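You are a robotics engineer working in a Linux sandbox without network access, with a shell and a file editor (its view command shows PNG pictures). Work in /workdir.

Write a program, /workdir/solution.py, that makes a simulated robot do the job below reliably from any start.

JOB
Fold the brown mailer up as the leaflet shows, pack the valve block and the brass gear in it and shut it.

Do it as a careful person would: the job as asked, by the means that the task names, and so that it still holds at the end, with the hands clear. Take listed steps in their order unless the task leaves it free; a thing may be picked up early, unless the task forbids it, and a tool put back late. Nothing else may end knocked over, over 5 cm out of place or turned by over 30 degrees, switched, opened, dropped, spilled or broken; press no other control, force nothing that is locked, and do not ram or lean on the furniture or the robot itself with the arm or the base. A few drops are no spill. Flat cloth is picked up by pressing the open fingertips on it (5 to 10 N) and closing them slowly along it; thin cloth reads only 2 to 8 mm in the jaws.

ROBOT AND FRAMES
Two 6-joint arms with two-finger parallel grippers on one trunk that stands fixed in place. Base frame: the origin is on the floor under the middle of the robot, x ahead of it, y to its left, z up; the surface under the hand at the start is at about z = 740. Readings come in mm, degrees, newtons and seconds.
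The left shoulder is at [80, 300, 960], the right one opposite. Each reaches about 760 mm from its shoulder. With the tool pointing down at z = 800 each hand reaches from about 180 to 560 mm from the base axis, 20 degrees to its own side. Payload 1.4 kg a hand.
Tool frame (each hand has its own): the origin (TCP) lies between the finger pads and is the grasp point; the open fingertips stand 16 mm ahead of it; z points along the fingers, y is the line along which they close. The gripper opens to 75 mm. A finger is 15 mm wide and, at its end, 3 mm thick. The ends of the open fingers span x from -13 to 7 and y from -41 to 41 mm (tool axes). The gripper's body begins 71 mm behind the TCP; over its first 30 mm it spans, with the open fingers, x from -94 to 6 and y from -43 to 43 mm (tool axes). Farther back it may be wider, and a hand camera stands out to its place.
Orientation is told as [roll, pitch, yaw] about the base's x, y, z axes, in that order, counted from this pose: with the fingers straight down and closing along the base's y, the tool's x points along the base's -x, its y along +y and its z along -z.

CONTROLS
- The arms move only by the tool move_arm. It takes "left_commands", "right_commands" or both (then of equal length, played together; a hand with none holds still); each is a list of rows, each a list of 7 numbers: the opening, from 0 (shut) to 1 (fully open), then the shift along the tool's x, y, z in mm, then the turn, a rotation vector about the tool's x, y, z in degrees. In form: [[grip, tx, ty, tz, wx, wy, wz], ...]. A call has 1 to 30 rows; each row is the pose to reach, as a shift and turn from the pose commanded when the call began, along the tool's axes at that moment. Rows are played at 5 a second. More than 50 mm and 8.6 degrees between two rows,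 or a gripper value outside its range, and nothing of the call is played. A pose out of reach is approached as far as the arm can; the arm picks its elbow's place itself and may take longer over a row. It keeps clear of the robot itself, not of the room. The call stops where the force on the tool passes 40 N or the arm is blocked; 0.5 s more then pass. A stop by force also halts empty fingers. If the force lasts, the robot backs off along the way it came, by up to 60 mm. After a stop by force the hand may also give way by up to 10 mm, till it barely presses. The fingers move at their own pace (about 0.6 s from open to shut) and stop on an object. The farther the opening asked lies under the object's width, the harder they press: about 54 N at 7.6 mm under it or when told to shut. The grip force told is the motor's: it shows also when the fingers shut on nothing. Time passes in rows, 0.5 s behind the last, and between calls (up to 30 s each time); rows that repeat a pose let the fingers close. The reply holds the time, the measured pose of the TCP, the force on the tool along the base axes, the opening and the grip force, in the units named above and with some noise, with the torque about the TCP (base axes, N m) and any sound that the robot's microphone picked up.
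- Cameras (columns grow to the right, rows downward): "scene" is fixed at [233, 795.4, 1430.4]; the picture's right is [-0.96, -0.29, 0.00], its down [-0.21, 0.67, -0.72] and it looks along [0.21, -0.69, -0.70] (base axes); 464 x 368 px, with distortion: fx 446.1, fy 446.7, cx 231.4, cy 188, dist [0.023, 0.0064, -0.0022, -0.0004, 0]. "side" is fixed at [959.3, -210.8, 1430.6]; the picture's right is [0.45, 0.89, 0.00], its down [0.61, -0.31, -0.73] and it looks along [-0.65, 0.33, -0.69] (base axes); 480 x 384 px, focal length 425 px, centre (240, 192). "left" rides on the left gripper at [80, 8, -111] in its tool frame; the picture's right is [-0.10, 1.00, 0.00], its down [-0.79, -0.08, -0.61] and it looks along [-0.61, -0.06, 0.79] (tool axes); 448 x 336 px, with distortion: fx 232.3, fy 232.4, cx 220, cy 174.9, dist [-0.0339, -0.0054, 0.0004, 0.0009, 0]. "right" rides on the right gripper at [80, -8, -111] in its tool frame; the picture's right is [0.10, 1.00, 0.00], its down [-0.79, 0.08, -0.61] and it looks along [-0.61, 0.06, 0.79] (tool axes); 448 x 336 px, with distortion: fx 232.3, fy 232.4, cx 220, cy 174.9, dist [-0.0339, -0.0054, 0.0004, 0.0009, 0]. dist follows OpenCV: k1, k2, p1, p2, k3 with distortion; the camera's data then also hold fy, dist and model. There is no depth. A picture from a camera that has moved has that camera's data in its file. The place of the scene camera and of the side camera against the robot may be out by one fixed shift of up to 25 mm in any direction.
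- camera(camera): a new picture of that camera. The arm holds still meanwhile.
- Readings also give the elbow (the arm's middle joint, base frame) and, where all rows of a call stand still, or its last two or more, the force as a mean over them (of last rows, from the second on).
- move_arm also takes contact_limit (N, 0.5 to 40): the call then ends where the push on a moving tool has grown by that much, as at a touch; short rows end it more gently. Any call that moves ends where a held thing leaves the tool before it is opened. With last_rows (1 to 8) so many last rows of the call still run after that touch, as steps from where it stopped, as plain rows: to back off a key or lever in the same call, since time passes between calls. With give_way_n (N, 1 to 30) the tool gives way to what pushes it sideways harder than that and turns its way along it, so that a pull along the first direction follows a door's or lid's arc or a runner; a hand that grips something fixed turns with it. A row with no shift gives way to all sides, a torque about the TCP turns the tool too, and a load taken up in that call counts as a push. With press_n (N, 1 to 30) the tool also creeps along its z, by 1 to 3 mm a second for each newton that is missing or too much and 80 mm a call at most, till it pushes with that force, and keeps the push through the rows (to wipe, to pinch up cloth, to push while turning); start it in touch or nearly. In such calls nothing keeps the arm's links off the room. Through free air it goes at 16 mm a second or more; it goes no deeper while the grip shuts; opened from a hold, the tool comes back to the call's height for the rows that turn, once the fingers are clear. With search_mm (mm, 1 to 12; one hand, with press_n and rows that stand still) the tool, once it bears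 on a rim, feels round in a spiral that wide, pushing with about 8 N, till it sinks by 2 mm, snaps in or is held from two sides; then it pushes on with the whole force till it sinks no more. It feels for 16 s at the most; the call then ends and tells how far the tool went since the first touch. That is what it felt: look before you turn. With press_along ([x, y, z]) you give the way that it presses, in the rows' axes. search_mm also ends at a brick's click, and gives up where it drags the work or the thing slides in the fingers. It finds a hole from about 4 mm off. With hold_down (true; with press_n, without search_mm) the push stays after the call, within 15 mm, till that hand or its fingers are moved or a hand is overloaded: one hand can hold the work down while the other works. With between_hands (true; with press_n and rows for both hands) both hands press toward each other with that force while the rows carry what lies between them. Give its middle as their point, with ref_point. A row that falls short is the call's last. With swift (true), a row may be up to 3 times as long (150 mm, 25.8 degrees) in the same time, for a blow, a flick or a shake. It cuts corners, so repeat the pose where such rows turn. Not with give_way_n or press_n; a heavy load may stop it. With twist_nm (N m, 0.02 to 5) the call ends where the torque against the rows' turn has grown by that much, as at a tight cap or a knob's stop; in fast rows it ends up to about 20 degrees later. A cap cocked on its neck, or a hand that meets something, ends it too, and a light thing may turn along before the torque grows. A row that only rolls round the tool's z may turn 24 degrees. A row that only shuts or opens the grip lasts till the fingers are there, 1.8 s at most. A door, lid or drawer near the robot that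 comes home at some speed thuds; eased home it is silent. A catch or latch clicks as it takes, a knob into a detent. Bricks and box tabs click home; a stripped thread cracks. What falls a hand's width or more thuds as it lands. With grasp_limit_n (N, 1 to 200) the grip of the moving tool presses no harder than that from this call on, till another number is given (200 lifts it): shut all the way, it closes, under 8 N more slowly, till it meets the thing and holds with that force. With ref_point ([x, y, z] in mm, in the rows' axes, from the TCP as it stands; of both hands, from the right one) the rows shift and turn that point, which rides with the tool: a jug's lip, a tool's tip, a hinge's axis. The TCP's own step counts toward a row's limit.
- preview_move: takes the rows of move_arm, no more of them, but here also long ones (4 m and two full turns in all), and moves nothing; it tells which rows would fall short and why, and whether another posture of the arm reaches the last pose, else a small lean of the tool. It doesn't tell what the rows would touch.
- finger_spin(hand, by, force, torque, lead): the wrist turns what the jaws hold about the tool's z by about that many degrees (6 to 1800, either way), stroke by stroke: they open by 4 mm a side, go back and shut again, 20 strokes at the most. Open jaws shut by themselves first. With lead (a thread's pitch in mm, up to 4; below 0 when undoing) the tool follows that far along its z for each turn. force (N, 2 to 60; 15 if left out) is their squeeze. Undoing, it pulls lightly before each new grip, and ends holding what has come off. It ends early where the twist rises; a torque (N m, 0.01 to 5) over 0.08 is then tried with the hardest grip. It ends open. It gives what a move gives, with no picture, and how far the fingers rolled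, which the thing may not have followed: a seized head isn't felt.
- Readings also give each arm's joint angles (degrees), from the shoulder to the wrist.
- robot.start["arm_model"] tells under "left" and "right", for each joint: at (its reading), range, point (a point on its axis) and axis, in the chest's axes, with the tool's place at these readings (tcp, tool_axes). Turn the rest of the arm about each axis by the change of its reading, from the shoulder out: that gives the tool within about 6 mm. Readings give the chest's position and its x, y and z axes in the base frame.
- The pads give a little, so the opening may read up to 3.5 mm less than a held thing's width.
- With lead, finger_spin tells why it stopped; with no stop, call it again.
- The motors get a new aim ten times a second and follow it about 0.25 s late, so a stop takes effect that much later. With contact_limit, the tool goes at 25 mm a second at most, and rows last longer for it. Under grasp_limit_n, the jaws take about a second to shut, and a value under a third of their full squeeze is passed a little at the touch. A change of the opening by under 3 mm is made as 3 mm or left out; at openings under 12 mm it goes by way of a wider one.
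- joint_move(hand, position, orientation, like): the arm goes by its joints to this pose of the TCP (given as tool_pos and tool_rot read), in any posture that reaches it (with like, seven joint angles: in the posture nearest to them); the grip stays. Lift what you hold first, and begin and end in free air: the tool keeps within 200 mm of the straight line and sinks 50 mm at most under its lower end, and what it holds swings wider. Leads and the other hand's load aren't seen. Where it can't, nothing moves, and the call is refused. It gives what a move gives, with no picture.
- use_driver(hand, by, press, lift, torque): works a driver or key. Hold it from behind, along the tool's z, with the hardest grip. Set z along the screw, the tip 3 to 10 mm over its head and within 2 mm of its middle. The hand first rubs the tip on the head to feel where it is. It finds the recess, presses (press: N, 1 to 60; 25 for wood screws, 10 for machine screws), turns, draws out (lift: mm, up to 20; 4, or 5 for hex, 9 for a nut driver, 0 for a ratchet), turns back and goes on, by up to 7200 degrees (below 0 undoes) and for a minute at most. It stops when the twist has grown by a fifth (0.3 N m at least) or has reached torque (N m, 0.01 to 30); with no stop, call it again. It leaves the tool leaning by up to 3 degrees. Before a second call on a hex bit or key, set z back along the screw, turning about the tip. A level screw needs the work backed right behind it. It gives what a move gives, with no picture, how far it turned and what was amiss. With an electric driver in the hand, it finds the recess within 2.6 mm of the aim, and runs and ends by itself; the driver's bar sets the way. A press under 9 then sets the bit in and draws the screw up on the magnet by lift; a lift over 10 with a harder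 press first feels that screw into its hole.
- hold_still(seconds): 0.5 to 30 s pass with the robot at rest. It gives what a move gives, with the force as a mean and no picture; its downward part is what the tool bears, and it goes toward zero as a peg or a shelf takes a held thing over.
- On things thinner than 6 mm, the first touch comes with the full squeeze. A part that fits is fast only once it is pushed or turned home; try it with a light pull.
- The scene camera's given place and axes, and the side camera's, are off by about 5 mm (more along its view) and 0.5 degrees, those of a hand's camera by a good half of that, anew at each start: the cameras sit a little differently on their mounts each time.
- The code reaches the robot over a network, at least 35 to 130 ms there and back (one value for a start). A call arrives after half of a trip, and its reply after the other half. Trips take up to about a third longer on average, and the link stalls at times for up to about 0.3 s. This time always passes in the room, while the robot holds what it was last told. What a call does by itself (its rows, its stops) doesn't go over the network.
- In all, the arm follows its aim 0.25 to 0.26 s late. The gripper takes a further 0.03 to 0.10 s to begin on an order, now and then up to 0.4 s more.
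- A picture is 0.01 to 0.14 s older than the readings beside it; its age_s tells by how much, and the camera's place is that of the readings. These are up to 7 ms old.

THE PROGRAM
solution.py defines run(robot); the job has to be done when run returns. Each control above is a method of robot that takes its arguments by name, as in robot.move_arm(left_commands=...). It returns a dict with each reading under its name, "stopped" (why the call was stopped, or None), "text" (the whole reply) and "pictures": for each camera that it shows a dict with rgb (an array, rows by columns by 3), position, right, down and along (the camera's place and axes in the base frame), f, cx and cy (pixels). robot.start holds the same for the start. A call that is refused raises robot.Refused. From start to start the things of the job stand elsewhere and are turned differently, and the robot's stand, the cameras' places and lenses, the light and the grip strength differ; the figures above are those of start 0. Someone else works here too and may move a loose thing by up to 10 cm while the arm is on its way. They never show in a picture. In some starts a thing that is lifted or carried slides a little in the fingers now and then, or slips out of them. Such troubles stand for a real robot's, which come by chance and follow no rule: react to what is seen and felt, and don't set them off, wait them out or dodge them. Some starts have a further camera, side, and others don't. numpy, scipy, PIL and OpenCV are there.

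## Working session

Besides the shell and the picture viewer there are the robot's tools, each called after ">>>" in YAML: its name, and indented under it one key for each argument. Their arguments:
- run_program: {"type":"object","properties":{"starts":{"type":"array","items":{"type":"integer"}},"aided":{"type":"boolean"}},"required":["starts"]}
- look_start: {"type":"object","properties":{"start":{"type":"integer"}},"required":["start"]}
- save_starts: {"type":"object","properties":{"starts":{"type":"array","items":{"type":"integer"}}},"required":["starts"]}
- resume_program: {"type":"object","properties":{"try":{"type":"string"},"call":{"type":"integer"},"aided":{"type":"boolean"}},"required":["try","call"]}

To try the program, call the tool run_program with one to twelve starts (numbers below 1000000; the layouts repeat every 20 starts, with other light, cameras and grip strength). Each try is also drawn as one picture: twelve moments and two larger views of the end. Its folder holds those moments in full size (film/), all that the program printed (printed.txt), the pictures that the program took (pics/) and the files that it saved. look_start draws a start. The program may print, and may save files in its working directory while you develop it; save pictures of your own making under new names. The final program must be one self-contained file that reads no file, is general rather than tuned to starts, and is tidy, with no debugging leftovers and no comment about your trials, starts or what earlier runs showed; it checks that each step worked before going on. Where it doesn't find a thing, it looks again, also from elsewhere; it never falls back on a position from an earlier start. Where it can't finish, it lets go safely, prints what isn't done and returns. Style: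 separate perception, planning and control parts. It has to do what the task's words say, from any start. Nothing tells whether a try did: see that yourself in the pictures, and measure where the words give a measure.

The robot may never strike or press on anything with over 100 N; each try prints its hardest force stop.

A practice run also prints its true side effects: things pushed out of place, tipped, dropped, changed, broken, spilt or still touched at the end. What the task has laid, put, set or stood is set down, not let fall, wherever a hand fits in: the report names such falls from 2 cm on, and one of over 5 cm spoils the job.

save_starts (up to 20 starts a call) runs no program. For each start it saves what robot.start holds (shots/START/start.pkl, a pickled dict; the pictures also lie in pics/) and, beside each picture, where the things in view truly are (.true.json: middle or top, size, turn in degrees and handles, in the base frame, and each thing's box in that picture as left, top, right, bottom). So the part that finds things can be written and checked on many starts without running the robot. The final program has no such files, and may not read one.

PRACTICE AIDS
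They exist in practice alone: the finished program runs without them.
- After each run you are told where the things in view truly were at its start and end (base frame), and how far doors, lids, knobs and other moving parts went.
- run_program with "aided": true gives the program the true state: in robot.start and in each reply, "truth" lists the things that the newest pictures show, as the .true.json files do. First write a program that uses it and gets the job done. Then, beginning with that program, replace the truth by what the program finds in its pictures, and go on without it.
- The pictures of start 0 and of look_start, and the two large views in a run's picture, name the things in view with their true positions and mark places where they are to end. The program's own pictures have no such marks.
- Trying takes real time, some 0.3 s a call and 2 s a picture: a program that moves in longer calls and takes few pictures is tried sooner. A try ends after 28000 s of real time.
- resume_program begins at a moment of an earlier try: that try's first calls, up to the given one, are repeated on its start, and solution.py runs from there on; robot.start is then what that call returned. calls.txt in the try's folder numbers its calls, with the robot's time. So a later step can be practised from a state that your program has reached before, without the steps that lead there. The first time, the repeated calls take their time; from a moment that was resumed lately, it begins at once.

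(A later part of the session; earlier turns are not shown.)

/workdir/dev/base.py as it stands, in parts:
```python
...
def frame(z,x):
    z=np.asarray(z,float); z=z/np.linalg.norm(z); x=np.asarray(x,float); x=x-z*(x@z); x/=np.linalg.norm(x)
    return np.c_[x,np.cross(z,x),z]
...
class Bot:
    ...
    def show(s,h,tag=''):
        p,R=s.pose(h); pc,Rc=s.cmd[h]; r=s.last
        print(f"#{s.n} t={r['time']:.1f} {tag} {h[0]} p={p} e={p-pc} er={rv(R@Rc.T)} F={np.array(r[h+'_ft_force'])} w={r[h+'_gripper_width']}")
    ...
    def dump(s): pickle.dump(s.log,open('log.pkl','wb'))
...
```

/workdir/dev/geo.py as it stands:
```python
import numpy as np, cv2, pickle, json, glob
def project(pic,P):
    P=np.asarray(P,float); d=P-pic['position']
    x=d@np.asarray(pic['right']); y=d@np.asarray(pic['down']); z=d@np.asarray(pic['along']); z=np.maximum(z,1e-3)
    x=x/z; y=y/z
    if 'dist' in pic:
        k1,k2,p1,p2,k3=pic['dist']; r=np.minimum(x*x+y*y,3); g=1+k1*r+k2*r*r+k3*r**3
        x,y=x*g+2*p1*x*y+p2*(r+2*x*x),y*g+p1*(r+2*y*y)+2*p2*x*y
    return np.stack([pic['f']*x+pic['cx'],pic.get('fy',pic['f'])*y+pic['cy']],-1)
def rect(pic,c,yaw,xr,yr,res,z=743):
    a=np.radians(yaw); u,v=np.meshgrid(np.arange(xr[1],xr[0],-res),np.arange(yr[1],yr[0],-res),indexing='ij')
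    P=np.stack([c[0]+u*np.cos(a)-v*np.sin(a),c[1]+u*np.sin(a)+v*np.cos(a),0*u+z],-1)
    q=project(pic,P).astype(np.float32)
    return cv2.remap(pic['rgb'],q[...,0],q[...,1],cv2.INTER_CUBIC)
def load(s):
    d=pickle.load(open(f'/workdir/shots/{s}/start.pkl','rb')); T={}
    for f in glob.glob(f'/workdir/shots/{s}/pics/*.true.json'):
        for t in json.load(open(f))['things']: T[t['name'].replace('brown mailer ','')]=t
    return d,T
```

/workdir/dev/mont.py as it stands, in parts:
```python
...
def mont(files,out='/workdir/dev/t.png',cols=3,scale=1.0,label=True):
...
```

View /workdir/dev/t.png

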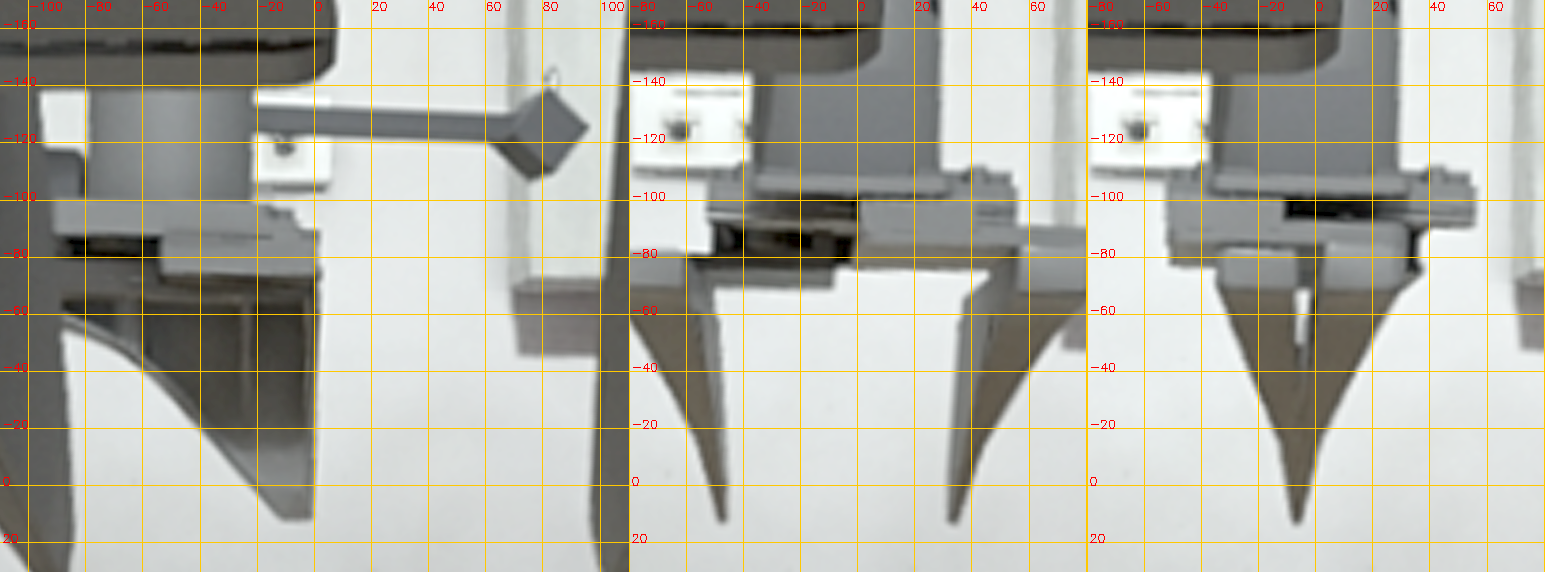

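```bash
cd /workdir
mkdir -p src; cat > src/a_geometry.py <<'E'
"""Fold a roll-end mailer, pack a valve block and a brass gear in it and shut it."""
import cv2
import numpy as np
from scipy.spatial.transform import Rotation

# ======================================================================
# Geometry: poses are 4 x 4 matrices; lengths are in mm, angles in degrees
# ======================================================================

HANDS = ("left", "right")
SIDE = {"left": 1, "right": -1}
OTHER = {"left": "right", "right": "left"}
X, Y, Z = np.eye(3)
POINTING_DOWN = np.diag([-1.0, 1.0, -1.0])


def cos(a):
    return np.cos(np.radians(a))


def sin(a):
    return np.sin(np.radians(a))


def unit(v):
    v = np.asarray(v, float)
    return v / np.maximum(np.linalg.norm(v, axis=-1, keepdims=True), 1e-9)


def turn(axis, angle):
    """Rotation matrix about a unit axis."""
    x, y, z = axis
    k = np.array([[0, -z, y], [z, 0, -x], [-y, x, 0]])
    return np.eye(3) + sin(angle) * k + (1 - cos(angle)) * k @ k


def from_rotvec(v):
    angle = np.linalg.norm(v)
    return turn(np.asarray(v) / angle, angle) if angle > 1e-9 else np.eye(3)


def to_rotvec(rot):
    return Rotation.from_matrix(rot).as_rotvec(degrees=True)


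def from_rpy(roll, pitch, yaw):
    return turn(Z, yaw) @ turn(Y, pitch) @ turn(X, roll) @ POINTING_DOWN


def to_rpy(rot):
    return Rotation.from_matrix(rot @ POINTING_DOWN).as_euler("xyz", degrees=True)


def pose(position=(0, 0, 0), rot=None):
    m = np.eye(4)
    m[:3, 3] = position
    if rot is not None:
        m[:3, :3] = rot
    return m


def pose_about(point, rot):
    """The motion that turns by rot about a point."""
    return pose(point - rot @ point, rot)


def inverse(m):
    return pose(-m[:3, :3].T @ m[:3, 3], m[:3, :3].T)


def apply(m, points):
    return np.asarray(points, float) @ m[:3, :3].T + m[:3, 3]


def nearest_rotation(m):
    u, _, vt = np.linalg.svd(m)
    return u @ vt


def yaw_of(m):
    return np.degrees(np.arctan2(m[1, 0], m[0, 0]))


def wrap(angle, period=360.0):
    return (angle + period / 2) % period - period / 2


E
cat > src/b_models.py <<'E'
# ======================================================================
# Models of the mailer and of the robot
# ======================================================================
# The mailer's frame lies in the middle of its floor panel, on the table:
# u (x) points to the lid, v (y) to the left, z up.

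CARD = 3.0
HALF_DEPTH, HALF_WIDTH = 56.5, 98.2
WALL = 62.7
EAR_HINGE, EAR = 95.0, 52.0
LID, HALF_LID, TUCK = 109.8, 86.7, 58.0
WALL_TOP, INNER_WALL = 6.7, 60.0
SIDE_REACH = HALF_WIDTH + WALL + 0.5 + WALL_TOP + INNER_WALL


def _mirrored(half):
    return half + [(u, -v) for u, v in reversed(half)]


def _blank():
    """name -> (parent, point on the crease, crease axis, outline in the flat blank)"""
    d, top = HALF_DEPTH, HALF_DEPTH + WALL
    notch = [(-top, 10), (-top + 7, 7), (-top + 10, 0.1)]
    panels = {
        "floor": (None, None, None, _mirrored([(-d, HALF_WIDTH), (d, HALF_WIDTH)])),
        "front": ("floor", (-d, 0), Y, _mirrored(notch[::-1] + [(-top, 95), (-d, 95)])),
        "back": ("floor", (d, 0), -Y, _mirrored([(d, 95), (top, 95)])),
        "lid": ("back", (top, 0), -Y, _mirrored([(top, HALF_LID), (229, HALF_LID)])),
        "tuck": ("lid", (229, 0), -Y, _mirrored([(229, 82), (269, 82), (277, 79), (283, 73), (286, 64)])),
    }
    ear = [(59.5, 95), (59.5, 147), (102, 147), (116.5, 123), (117.5, 95)]
    wing = [(121, HALF_LID), (124, 100), (135, 116), (149, 129), (169, 141), (204, 141), (222, HALF_LID)]
    outer = [(-57.5, HALF_WIDTH), (-57.5, 161.4), (57.5, 161.4), (57.5, HALF_WIDTH)]
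    rim = [(-54.5, 161.4), (-54.5, 168.1), (54.5, 168.1), (54.5, 161.4)]
    edge = [(52, 228), (40.5, 228), (38, 231), (22, 231), (19.5, 228)]
    inner = [(-54.5, 168.1), (54.5, 168.1)] + edge + [(-u, v) for u, v in reversed(edge)]
    for hand, s in SIDE.items():
        for name, parent, hinge, outline in (
                ("front ear", "front", EAR_HINGE, [(-u, v) for u, v in ear]),
                ("back ear", "back", EAR_HINGE, ear),
                ("wing", "lid", HALF_LID, wing),
                ("outer", "floor", HALF_WIDTH, outer),
                ("rim", f"{hand} outer", 161.4, rim),
                ("inner", f"{hand} rim", 168.1, inner)):
            panels[f"{hand} {name}"] = (parent, (0, s * hinge), s * X, [(u, s * v) for u, v in outline])
    return panels


PANELS = _blank()
CREASES = [name for name in PANELS if name != "floor"]
OUTLINES = {name: np.array([(u, v, CARD / 2) for u, v in p[3]]) for name, p in PANELS.items()}


class Mailer:
    """Where the mailer lies and how far each crease is folded."""

    def __init__(self, frame, angles=None):
        self.frame = frame
        self.angles = dict.fromkeys(CREASES, 0.0)
        self.angles.update(angles or {})

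    def folded(self, angles):
        return Mailer(self.frame, {**self.angles, **angles})

    def panel_poses(self):
        """name -> motion that takes the flat blank's points of that panel to the base frame"""
        poses = {"floor": self.frame}
        for name in CREASES:
            parent, point, axis, _ = PANELS[name]
            poses[name] = poses[parent] @ pose_about(np.array([*point, CARD / 2]), turn(axis, self.angles[name]))
        return poses


class ArmModel:
    """Forward and inverse kinematics of one arm."""

    JOINTS = [0, 1, 3, 4, 5, 6]

    def __init__(self, model, chest):
        self.at, self.range, points, axes = (np.array(model[k], float)[self.JOINTS]
                                             for k in ("at", "range", "point", "axis"))
        self.points, self.axes = points + chest, unit(axes)
        self.tool = pose(np.add(model["tcp"], chest), nearest_rotation(np.array(model["tool_axes"]).T))

    def chain(self, joints):
        """The tool's pose and each joint's point and axis."""
        m, points, axes = np.eye(4), [], []
        for point, axis, angle in zip(self.points, self.axes, joints - self.at):
            points.append(apply(m, point))
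            axes.append(m[:3, :3] @ axis)
            m = m @ pose_about(point, turn(axis, angle))
        return m @ self.tool, np.array(points), np.array(axes)

    def solve(self, goal, joints=None):
        """Joint angles for a tool pose, and by how much they miss it."""
        joints = self.at.copy() if joints is None else np.array(joints, float)
        for _ in range(40):
            tool, points, axes = self.chain(joints)
            error = np.r_[goal[:3, 3] - tool[:3, 3], 200 * np.radians(to_rotvec(goal[:3, :3] @ tool[:3, :3].T))]
            if np.linalg.norm(error) < 0.05:
                break
            jac = np.vstack([np.cross(axes, tool[:3, 3] - points).T, 200 * axes.T])
            step = np.degrees(np.linalg.solve(jac.T @ jac + 25 * np.eye(6), jac.T @ error))
            joints = np.clip(joints + step * min(1.0, 25 / np.abs(step).max()), *self.range.T)
        return joints, np.linalg.norm(error)


def _cuboid(x, y, z):
    return np.array([(a, b, c) for a in x for b in y for c in z], float)


# Sections through a finger: z in the tool's frame, x of its sloping back, thickness.
FINGER = [(16, -5, 3), (-10, -26, 6), (-37, -50, 17), (-58, -90, 28), (-71, -90, 29)]
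TIP = np.array([0.5, 0.0, 16.0])
OPENING = 75.0


def hand_parts(width):
    """Convex pieces of a hand in its tool frame."""
    parts = []
    for s in (1, -1):
        sections = [_cuboid((back, 6), (s * width / 2, s * (width / 2 + thick)), (z,)) for z, back, thick in FINGER]
        parts += [np.vstack(pair) for pair in zip(sections, sections[1:])]
    return parts + [_cuboid((-94, 6), (-50, 50), (-101, -71)), _cuboid((-73, -13), (-30, 30), (-200, -101))]


E
cat > dev/fit0.py <<'E'
import pickle,sys
sys.path.insert(0,'/workdir/dev')
for f in ('a_geometry','b_models'): exec(open(f'/workdir/src/{f}.py').read())
from geo import project
def pic_pose(pic): return pose(pic['position'],nearest_rotation(np.c_[pic['right'],pic['down'],pic['along']]))
def proj(pic,C,P):
    return project({**pic,'position':C[:3,3],'right':C[:3,0],'down':C[:3,1],'along':C[:3,2]},P)
def outline_samples(step=4):
    M=np.zeros((1000,1000),np.uint8)
    for o in OUTLINES.values(): cv2.fillPoly(M,[np.round((o[:,:2]+[150,250])*2*16).astype(np.int32)],1,shift=4)
    P=[];N=[]
    for n,o in OUTLINES.items():
        o=o[:,:2]; area=np.sum(o[:,0]*np.roll(o[:,1],-1)-o[:,1]*np.roll(o[:,0],-1))
        for a,b in zip(o,np.roll(o,-1,0)):
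            l=np.linalg.norm(b-a); k=int(l//step)
            if k<1: continue
            t=(b-a)/l; nn=np.sign(area)*np.array([t[1],-t[0]])
            for i in range(k):
                p=a+(b-a)*(i+.5)/k
                if not any(M[int((q[1]+250)*2),int((q[0]+150)*2)] for q in (p+nn*2,p+nn*5,p+nn*8)): P.append(p);N.append(nn)
    return np.array(P),np.array(N)
OP,ON=outline_samples()
def own_mask(pic,h,width):
    m=np.zeros(pic['rgb'].shape[:2],np.uint8); s=SIDE[h]
    C=pose([80,8*s,-111],nearest_rotation(np.array([[-.1*s,1,0],[-.79,-.08*s,-.61],[-.61,-.06*s,.79]]).T))
    for part in hand_parts(width)[:-1]:
        cv2.fillConvexPoly(m,cv2.convexHull(np.clip(proj(pic,C,part),-2000,2000).astype(np.int32)),1)
    return cv2.dilate(m,np.ones((17,17),np.uint8))
def feat(rgb):
    f=np.log(rgb.astype(np.float32)+10); return f[...,0]-.5*(f[...,1]+f[...,2])
def fit_view(pic,C,F,mask,show=None):
    rgb=pic['rgb'].astype(np.float32); g=feat(pic['rgb'])
    P0=apply(F,np.c_[OP,np.full(len(OP),1.5)]); N3=np.c_[ON,np.zeros(len(OP))]@F[:3,:3].T; T3=np.cross(Z,N3)
    for L in (40,30,20,12,8,5,4,4):
        q=proj(pic,C,P0); t=unit(proj(pic,C,P0+T3)-q); n=np.c_[t[:,1],-t[:,0]]; n*=np.sign(((proj(pic,C,P0+N3)-q)*n).sum(1))[:,None]
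        up=((proj(pic,C,P0+[0,0,1.5])-q)*n).sum(1)
        s=np.arange(-L-3,L+3.01,.5); prof=0
        for k in (-1.5,0,1.5):
            xy=(q[:,None]+s[None,:,None]*n[:,None]+k*t[:,None]).astype(np.float32); prof=prof+cv2.remap(g,xy[...,0],xy[...,1],cv2.INTER_LINEAR,borderMode=cv2.BORDER_REPLICATE)/3
        bad=cv2.remap(mask,xy[...,0],xy[...,1],cv2.INTER_NEAREST,borderValue=1)>0
        ker=np.array([1,1,1,1,.7,0,-.7,-1,-1,-1,-1],np.float32)[None]/4.7
        d=cv2.filter2D(prof,-1,ker); d[cv2.dilate(bad.astype(np.uint8),np.ones((1,9),np.uint8))>0]=0; d[:,:6]=0; d[:,-6:]=0
        i=np.argmax(d*np.exp(-.5*(s/L/1.2)**2),1); r=np.arange(len(i)); ok=(d[r,i]>.12)&(i>6)&(i<len(s)-7)&(apply(inverse(C),P0)[:,2]>30)
        i=np.clip(i,1,len(s)-2); a,b,c=d[r,i-1],d[r,i],d[r,i+1]
        off=s[i]+.5*np.clip(.5*(a-c)/(a-2*b+c-1e-9),-1,1)
        tgt=q+n*(off-np.abs(up))[:,None]
        for it in range(4):
            res=lambda x:((proj(pic,C@pose(x[:3],from_rotvec(x[3:])),P0[ok])-tgt[ok])*n[ok]).sum(1)
            r0=res(np.zeros(6)); J=np.array([(res(e*.01)-r0)/.01 for e in np.eye(6)]).T
            w=1/(1+(r0/(L/6))**2); A=J.T@(J*w[:,None])+np.diag([1,1,1,10,10,10])*(L/40)**2*3
            x=-np.linalg.solve(A,J.T@(w*r0)); C=C@pose(x[:3],from_rotvec(x[3:]))
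    if show is not None:
        im=cv2.resize(pic['rgb'][...,::-1],None,fx=1.5,fy=1.5); im[cv2.resize(mask,None,fx=1.5,fy=1.5)>0]//=2
        for p,o,rr in zip(proj(pic,C,P0),ok,range(999)): cv2.circle(im,tuple(int(v) for v in np.clip((p+.5)*1.5,-99,999)),1,(0,0,255) if o else (255,0,0),-1)
        show.append(im)
    full=np.full(len(OP),np.nan); full[ok]=r0
    return C,ok.sum(),np.median(np.abs(r0)),A,full,((proj(pic,C,P0+N3)-proj(pic,C,P0))*n).sum(1),up
if __name__=='__main__':
    out={};show=[]
    for run in sys.argv[1:]:
        L=pickle.load(open(f'/workdir/runs/{run}/log.pkl','rb')); last={}; V=[]
        for tag,r,cmd in L[:-12]:
            last.update(r)
            if tag in('cam left','cam right'):
                h=tag[4:]; pic=r['pictures'][h]; m=[t for t in last['truth'] if t['name']=='brown mailer'][0]
                F=pose([*m['centre'][:2],740],turn(Z,m['yaw']+90))
                C,n,e,A,full,sc,up=fit_view(pic,pic_pose(pic),F,own_mask(pic,h,75),show)
                V.append(dict(h=h,C=C,C0=pic_pose(pic),n=n,e=e,A=A,full=full,sc=sc,up=up,q=np.array(last[h+'_joint angles'])[ArmModel.JOINTS],F=F,tool=pose(last[h+'_tool_pos'],from_rpy(*last[h+'_tool_rot'])),cmd=cmd[h],force=last[h+'_ft_force']))
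        out[run]=V; print(run,[(int(v['n']),round(float(v['e']),2)) for v in V])
    pickle.dump(out,open('/workdir/dev/calib.pkl','wb'))
    from mont import mont; mont(show[::9][:6],cols=3)
E
python3 dev/fit0.py 013_start17 013_start10
```

```text
013_start17 [(87, 0.15), (211, 0.37), (172, 0.45), (193, 0.3), (226, 0.34), (196, 0.36), (188, 0.27), (193, 0.35), (144, 0.25), (182, 0.23), (206, 0.31), (171, 0.39), (173, 0.2), (114, 0.21), (156, 0.32), (139, 0.2), (210, 0.24), (225, 0.22), (182, 0.27), (222, 0.21), (172, 0.19), (157, 0.18), (191, 0.27), (155, 0.24), (206, 0.21), (179, 0.22), (177, 0.23), (209, 0.41), (180, 0.19), (191, 0.27), (210, 0.27), (202, 0.35), (195, 0.31), (144, 0.37), (126, 0.3), (157, 0.4), (197, 0.26), (169, 0.34), (132, 0.27), (179, 0.29), (159, 0.25), (162, 0.26), (212, 0.24), (163, 0.31), (177, 0.31), (212, 0.22), (157, 0.22), (153, 0.25)]
013_start10 [(212, 0.4), (186, 0.37), (203, 0.24), (195, 0.37), (207, 0.35), (194, 0.27), (169, 0.46), (174, 0.18), (166, 0.3), (248, 0.21), (199, 0.28), (147, 0.25), (180, 0.24), (88, 0.21), (205, 0.23), (217, 0.23), (180, 0.3), (153, 0.17), (133, 0.29), (144, 0.25), (165, 0.23), (182, 0.24), (203, 0.23), (180, 0.29), (154, 0.23), (157, 0.33), (177, 0.32), (179, 0.29), (168, 0.3), (205, 0.3), (197, 0.24), (145, 0.34), (130, 0.29), (162, 0.33), (187, 0.25), (157, 0.28), (176, 0.23), (189, 0.32), (183, 0.35), (157, 0.21), (130, 0.27), (128, 0.32), (206, 0.33), (162, 0.34), (219, 0.27), (201, 0.29), (201, 0.22), (153, 0.15)]
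```

View /workdir/dev/t.png

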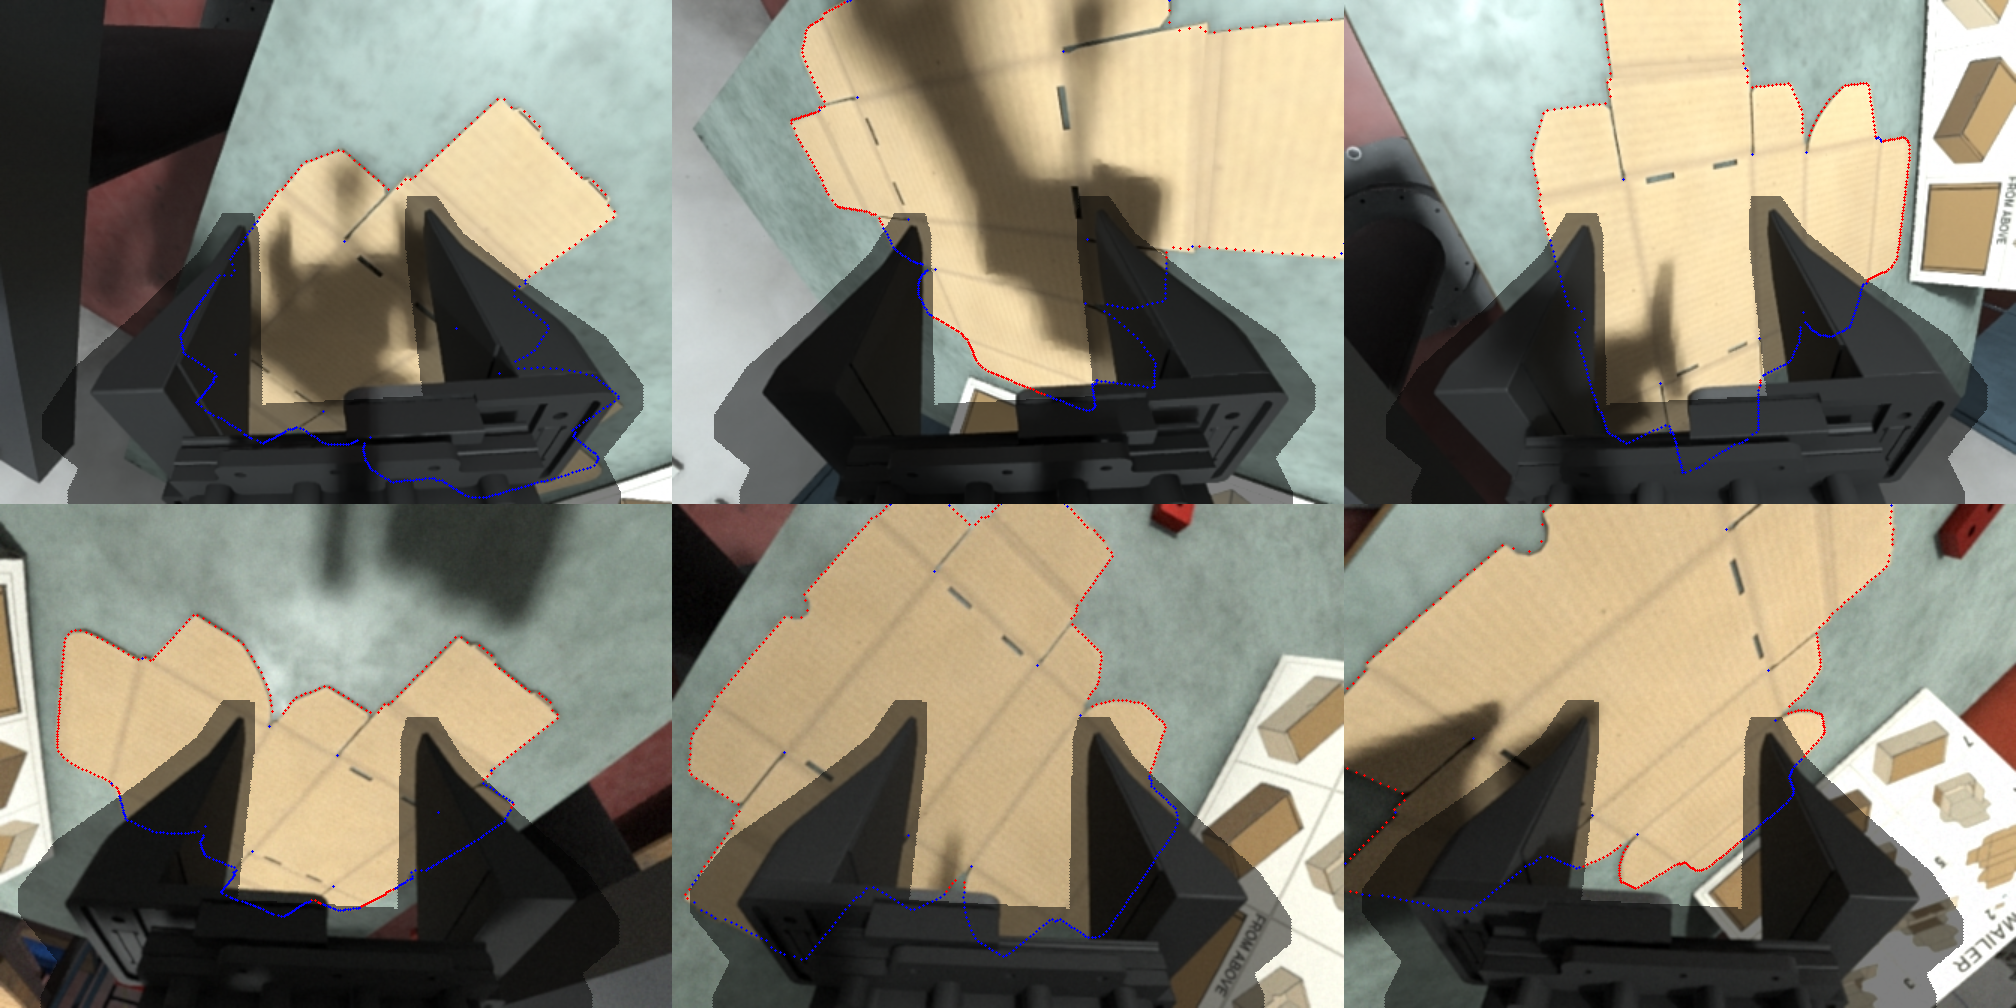

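```bash
cd /workdir && ls . dev src runs && cat src/a_geometry.py && cat src/b_models.py
```

```text
.:
dev
pics
runs
shots
solution.py
src
start0

dev:
base.py
blank.png
calib.pkl
e1.py
e2.py
e3.py
e4.py
e5.py
e6.py
e7.py
fit0.py
geo.py
m_scene0.png
m_scene1.png
m_side.png
m_side0.png
m_side1.png
mont.py
s0_left.png
s0_right.png
s0_scene.png
s0_side.png
sum.py
t.png

runs:
002_start17
003_start17
004_start17
005_start17
006_start17
007_start17
008_start17
009_start18
010_start17
011_start17
012_start17
013_start10
013_start17

src:
a_geometry.py
b_models.py
"""Fold a roll-end mailer, pack a valve block and a brass gear in it and shut it."""
import cv2
import numpy as np
from scipy.spatial.transform import Rotation

# ======================================================================
# Geometry: poses are 4 x 4 matrices; lengths are in mm, angles in degrees
# ======================================================================

HANDS = ("left", "right")
SIDE = {"left": 1, "right": -1}
OTHER = {"left": "right", "right": "left"}
X, Y, Z = np.eye(3)
POINTING_DOWN = np.diag([-1.0, 1.0, -1.0])


def cos(a):
    return np.cos(np.radians(a))


def sin(a):
    return np.sin(np.radians(a))


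def unit(v):
    v = np.asarray(v, float)
    return v / np.maximum(np.linalg.norm(v, axis=-1, keepdims=True), 1e-9)


def turn(axis, angle):
    """Rotation matrix about a unit axis."""
    x, y, z = axis
    k = np.array([[0, -z, y], [z, 0, -x], [-y, x, 0]])
    return np.eye(3) + sin(angle) * k + (1 - cos(angle)) * k @ k


def from_rotvec(v):
    angle = np.linalg.norm(v)
    return turn(np.asarray(v) / angle, angle) if angle > 1e-9 else np.eye(3)


def to_rotvec(rot):
    return Rotation.from_matrix(rot).as_rotvec(degrees=True)


def from_rpy(roll, pitch, yaw):
    return turn(Z, yaw) @ turn(Y, pitch) @ turn(X, roll) @ POINTING_DOWN


def to_rpy(rot):
    return Rotation.from_matrix(rot @ POINTING_DOWN).as_euler("xyz", degrees=True)


def pose(position=(0, 0, 0), rot=None):
    m = np.eye(4)
    m[:3, 3] = position
    if rot is not None:
        m[:3, :3] = rot
    return m


def pose_about(point, rot):
    """The motion that turns by rot about a point."""
    return pose(point - rot @ point, rot)


def inverse(m):
    return pose(-m[:3, :3].T @ m[:3, 3], m[:3, :3].T)


def apply(m, points):
    return np.asarray(points, float) @ m[:3, :3].T + m[:3, 3]


def nearest_rotation(m):
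    u, _, vt = np.linalg.svd(m)
    return u @ vt


def yaw_of(m):
    return np.degrees(np.arctan2(m[1, 0], m[0, 0]))


def wrap(angle, period=360.0):
    return (angle + period / 2) % period - period / 2


# ======================================================================
# Models of the mailer and of the robot
# ======================================================================
# The mailer's frame lies in the middle of its floor panel, on the table:
# u (x) points to the lid, v (y) to the left, z up.

CARD = 3.0
HALF_DEPTH, HALF_WIDTH = 56.5, 98.2
WALL = 62.7
EAR_HINGE, EAR = 95.0, 52.0
LID, HALF_LID, TUCK = 109.8, 86.7, 58.0
WALL_TOP, INNER_WALL = 6.7, 60.0
SIDE_REACH = HALF_WIDTH + WALL + 0.5 + WALL_TOP + INNER_WALL


def _mirrored(half):
    return half + [(u, -v) for u, v in reversed(half)]


def _blank():
    """name -> (parent, point on the crease, crease axis, outline in the flat blank)"""
    d, top = HALF_DEPTH, HALF_DEPTH + WALL
    notch = [(-top, 10), (-top + 7, 7), (-top + 10, 0.1)]
    panels = {
        "floor": (None, None, None, _mirrored([(-d, HALF_WIDTH), (d, HALF_WIDTH)])),
        "front": ("floor", (-d, 0), Y, _mirrored(notch[::-1] + [(-top, 95), (-d, 95)])),
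        "back": ("floor", (d, 0), -Y, _mirrored([(d, 95), (top, 95)])),
        "lid": ("back", (top, 0), -Y, _mirrored([(top, HALF_LID), (229, HALF_LID)])),
        "tuck": ("lid", (229, 0), -Y, _mirrored([(229, 82), (269, 82), (277, 79), (283, 73), (286, 64)])),
    }
    ear = [(59.5, 95), (59.5, 147), (102, 147), (116.5, 123), (117.5, 95)]
    wing = [(121, HALF_LID), (124, 100), (135, 116), (149, 129), (169, 141), (204, 141), (222, HALF_LID)]
    outer = [(-57.5, HALF_WIDTH), (-57.5, 161.4), (57.5, 161.4), (57.5, HALF_WIDTH)]
    rim = [(-54.5, 161.4), (-54.5, 168.1), (54.5, 168.1), (54.5, 161.4)]
    edge = [(52, 228), (40.5, 228), (38, 231), (22, 231), (19.5, 228)]
    inner = [(-54.5, 168.1), (54.5, 168.1)] + edge + [(-u, v) for u, v in reversed(edge)]
    for hand, s in SIDE.items():
        for name, parent, hinge, outline in (
                ("front ear", "front", EAR_HINGE, [(-u, v) for u, v in ear]),
                ("back ear", "back", EAR_HINGE, ear),
                ("wing", "lid", HALF_LID, wing),
                ("outer", "floor", HALF_WIDTH, outer),
                ("rim", f"{hand} outer", 161.4, rim),
                ("inner", f"{hand} rim", 168.1, inner)):
            panels[f"{hand} {name}"] = (parent, (0, s * hinge), s * X, [(u, s * v) for u, v in outline])
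    return panels


PANELS = _blank()
CREASES = [name for name in PANELS if name != "floor"]
OUTLINES = {name: np.array([(u, v, CARD / 2) for u, v in p[3]]) for name, p in PANELS.items()}


class Mailer:
    """Where the mailer lies and how far each crease is folded."""

    def __init__(self, frame, angles=None):
        self.frame = frame
        self.angles = dict.fromkeys(CREASES, 0.0)
        self.angles.update(angles or {})

    def folded(self, angles):
        return Mailer(self.frame, {**self.angles, **angles})

    def panel_poses(self):
        """name -> motion that takes the flat blank's points of that panel to the base frame"""
        poses = {"floor": self.frame}
        for name in CREASES:
            parent, point, axis, _ = PANELS[name]
            poses[name] = poses[parent] @ pose_about(np.array([*point, CARD / 2]), turn(axis, self.angles[name]))
        return poses


class ArmModel:
    """Forward and inverse kinematics of one arm."""

    JOINTS = [0, 1, 3, 4, 5, 6]

    def __init__(self, model, chest):
        self.at, self.range, points, axes = (np.array(model[k], float)[self.JOINTS]
                                             for k in ("at", "range", "point", "axis"))
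        self.points, self.axes = points + chest, unit(axes)
        self.tool = pose(np.add(model["tcp"], chest), nearest_rotation(np.array(model["tool_axes"]).T))

    def chain(self, joints):
        """The tool's pose and each joint's point and axis."""
        m, points, axes = np.eye(4), [], []
        for point, axis, angle in zip(self.points, self.axes, joints - self.at):
            points.append(apply(m, point))
            axes.append(m[:3, :3] @ axis)
            m = m @ pose_about(point, turn(axis, angle))
        return m @ self.tool, np.array(points), np.array(axes)

    def solve(self, goal, joints=None):
        """Joint angles for a tool pose, and by how much they miss it."""
        joints = self.at.copy() if joints is None else np.array(joints, float)
        for _ in range(40):
            tool, points, axes = self.chain(joints)
            error = np.r_[goal[:3, 3] - tool[:3, 3], 200 * np.radians(to_rotvec(goal[:3, :3] @ tool[:3, :3].T))]
            if np.linalg.norm(error) < 0.05:
                break
            jac = np.vstack([np.cross(axes, tool[:3, 3] - points).T, 200 * axes.T])
            step = np.degrees(np.linalg.solve(jac.T @ jac + 25 * np.eye(6), jac.T @ error))
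            joints = np.clip(joints + step * min(1.0, 25 / np.abs(step).max()), *self.range.T)
        return joints, np.linalg.norm(error)


def _cuboid(x, y, z):
    return np.array([(a, b, c) for a in x for b in y for c in z], float)


# Sections through a finger: z in the tool's frame, x of its sloping back, thickness.
FINGER = [(16, -5, 3), (-10, -26, 6), (-37, -50, 17), (-58, -90, 28), (-71, -90, 29)]
TIP = np.array([0.5, 0.0, 16.0])
OPENING = 75.0


def hand_parts(width):
    """Convex pieces of a hand in its tool frame."""
    parts = []
    for s in (1, -1):
        sections = [_cuboid((back, 6), (s * width / 2, s * (width / 2 + thick)), (z,)) for z, back, thick in FINGER]
        parts += [np.vstack(pair) for pair in zip(sections, sections[1:])]
    return parts + [_cuboid((-94, 6), (-50, 50), (-101, -71)), _cuboid((-73, -13), (-30, 30), (-200, -101))]
```

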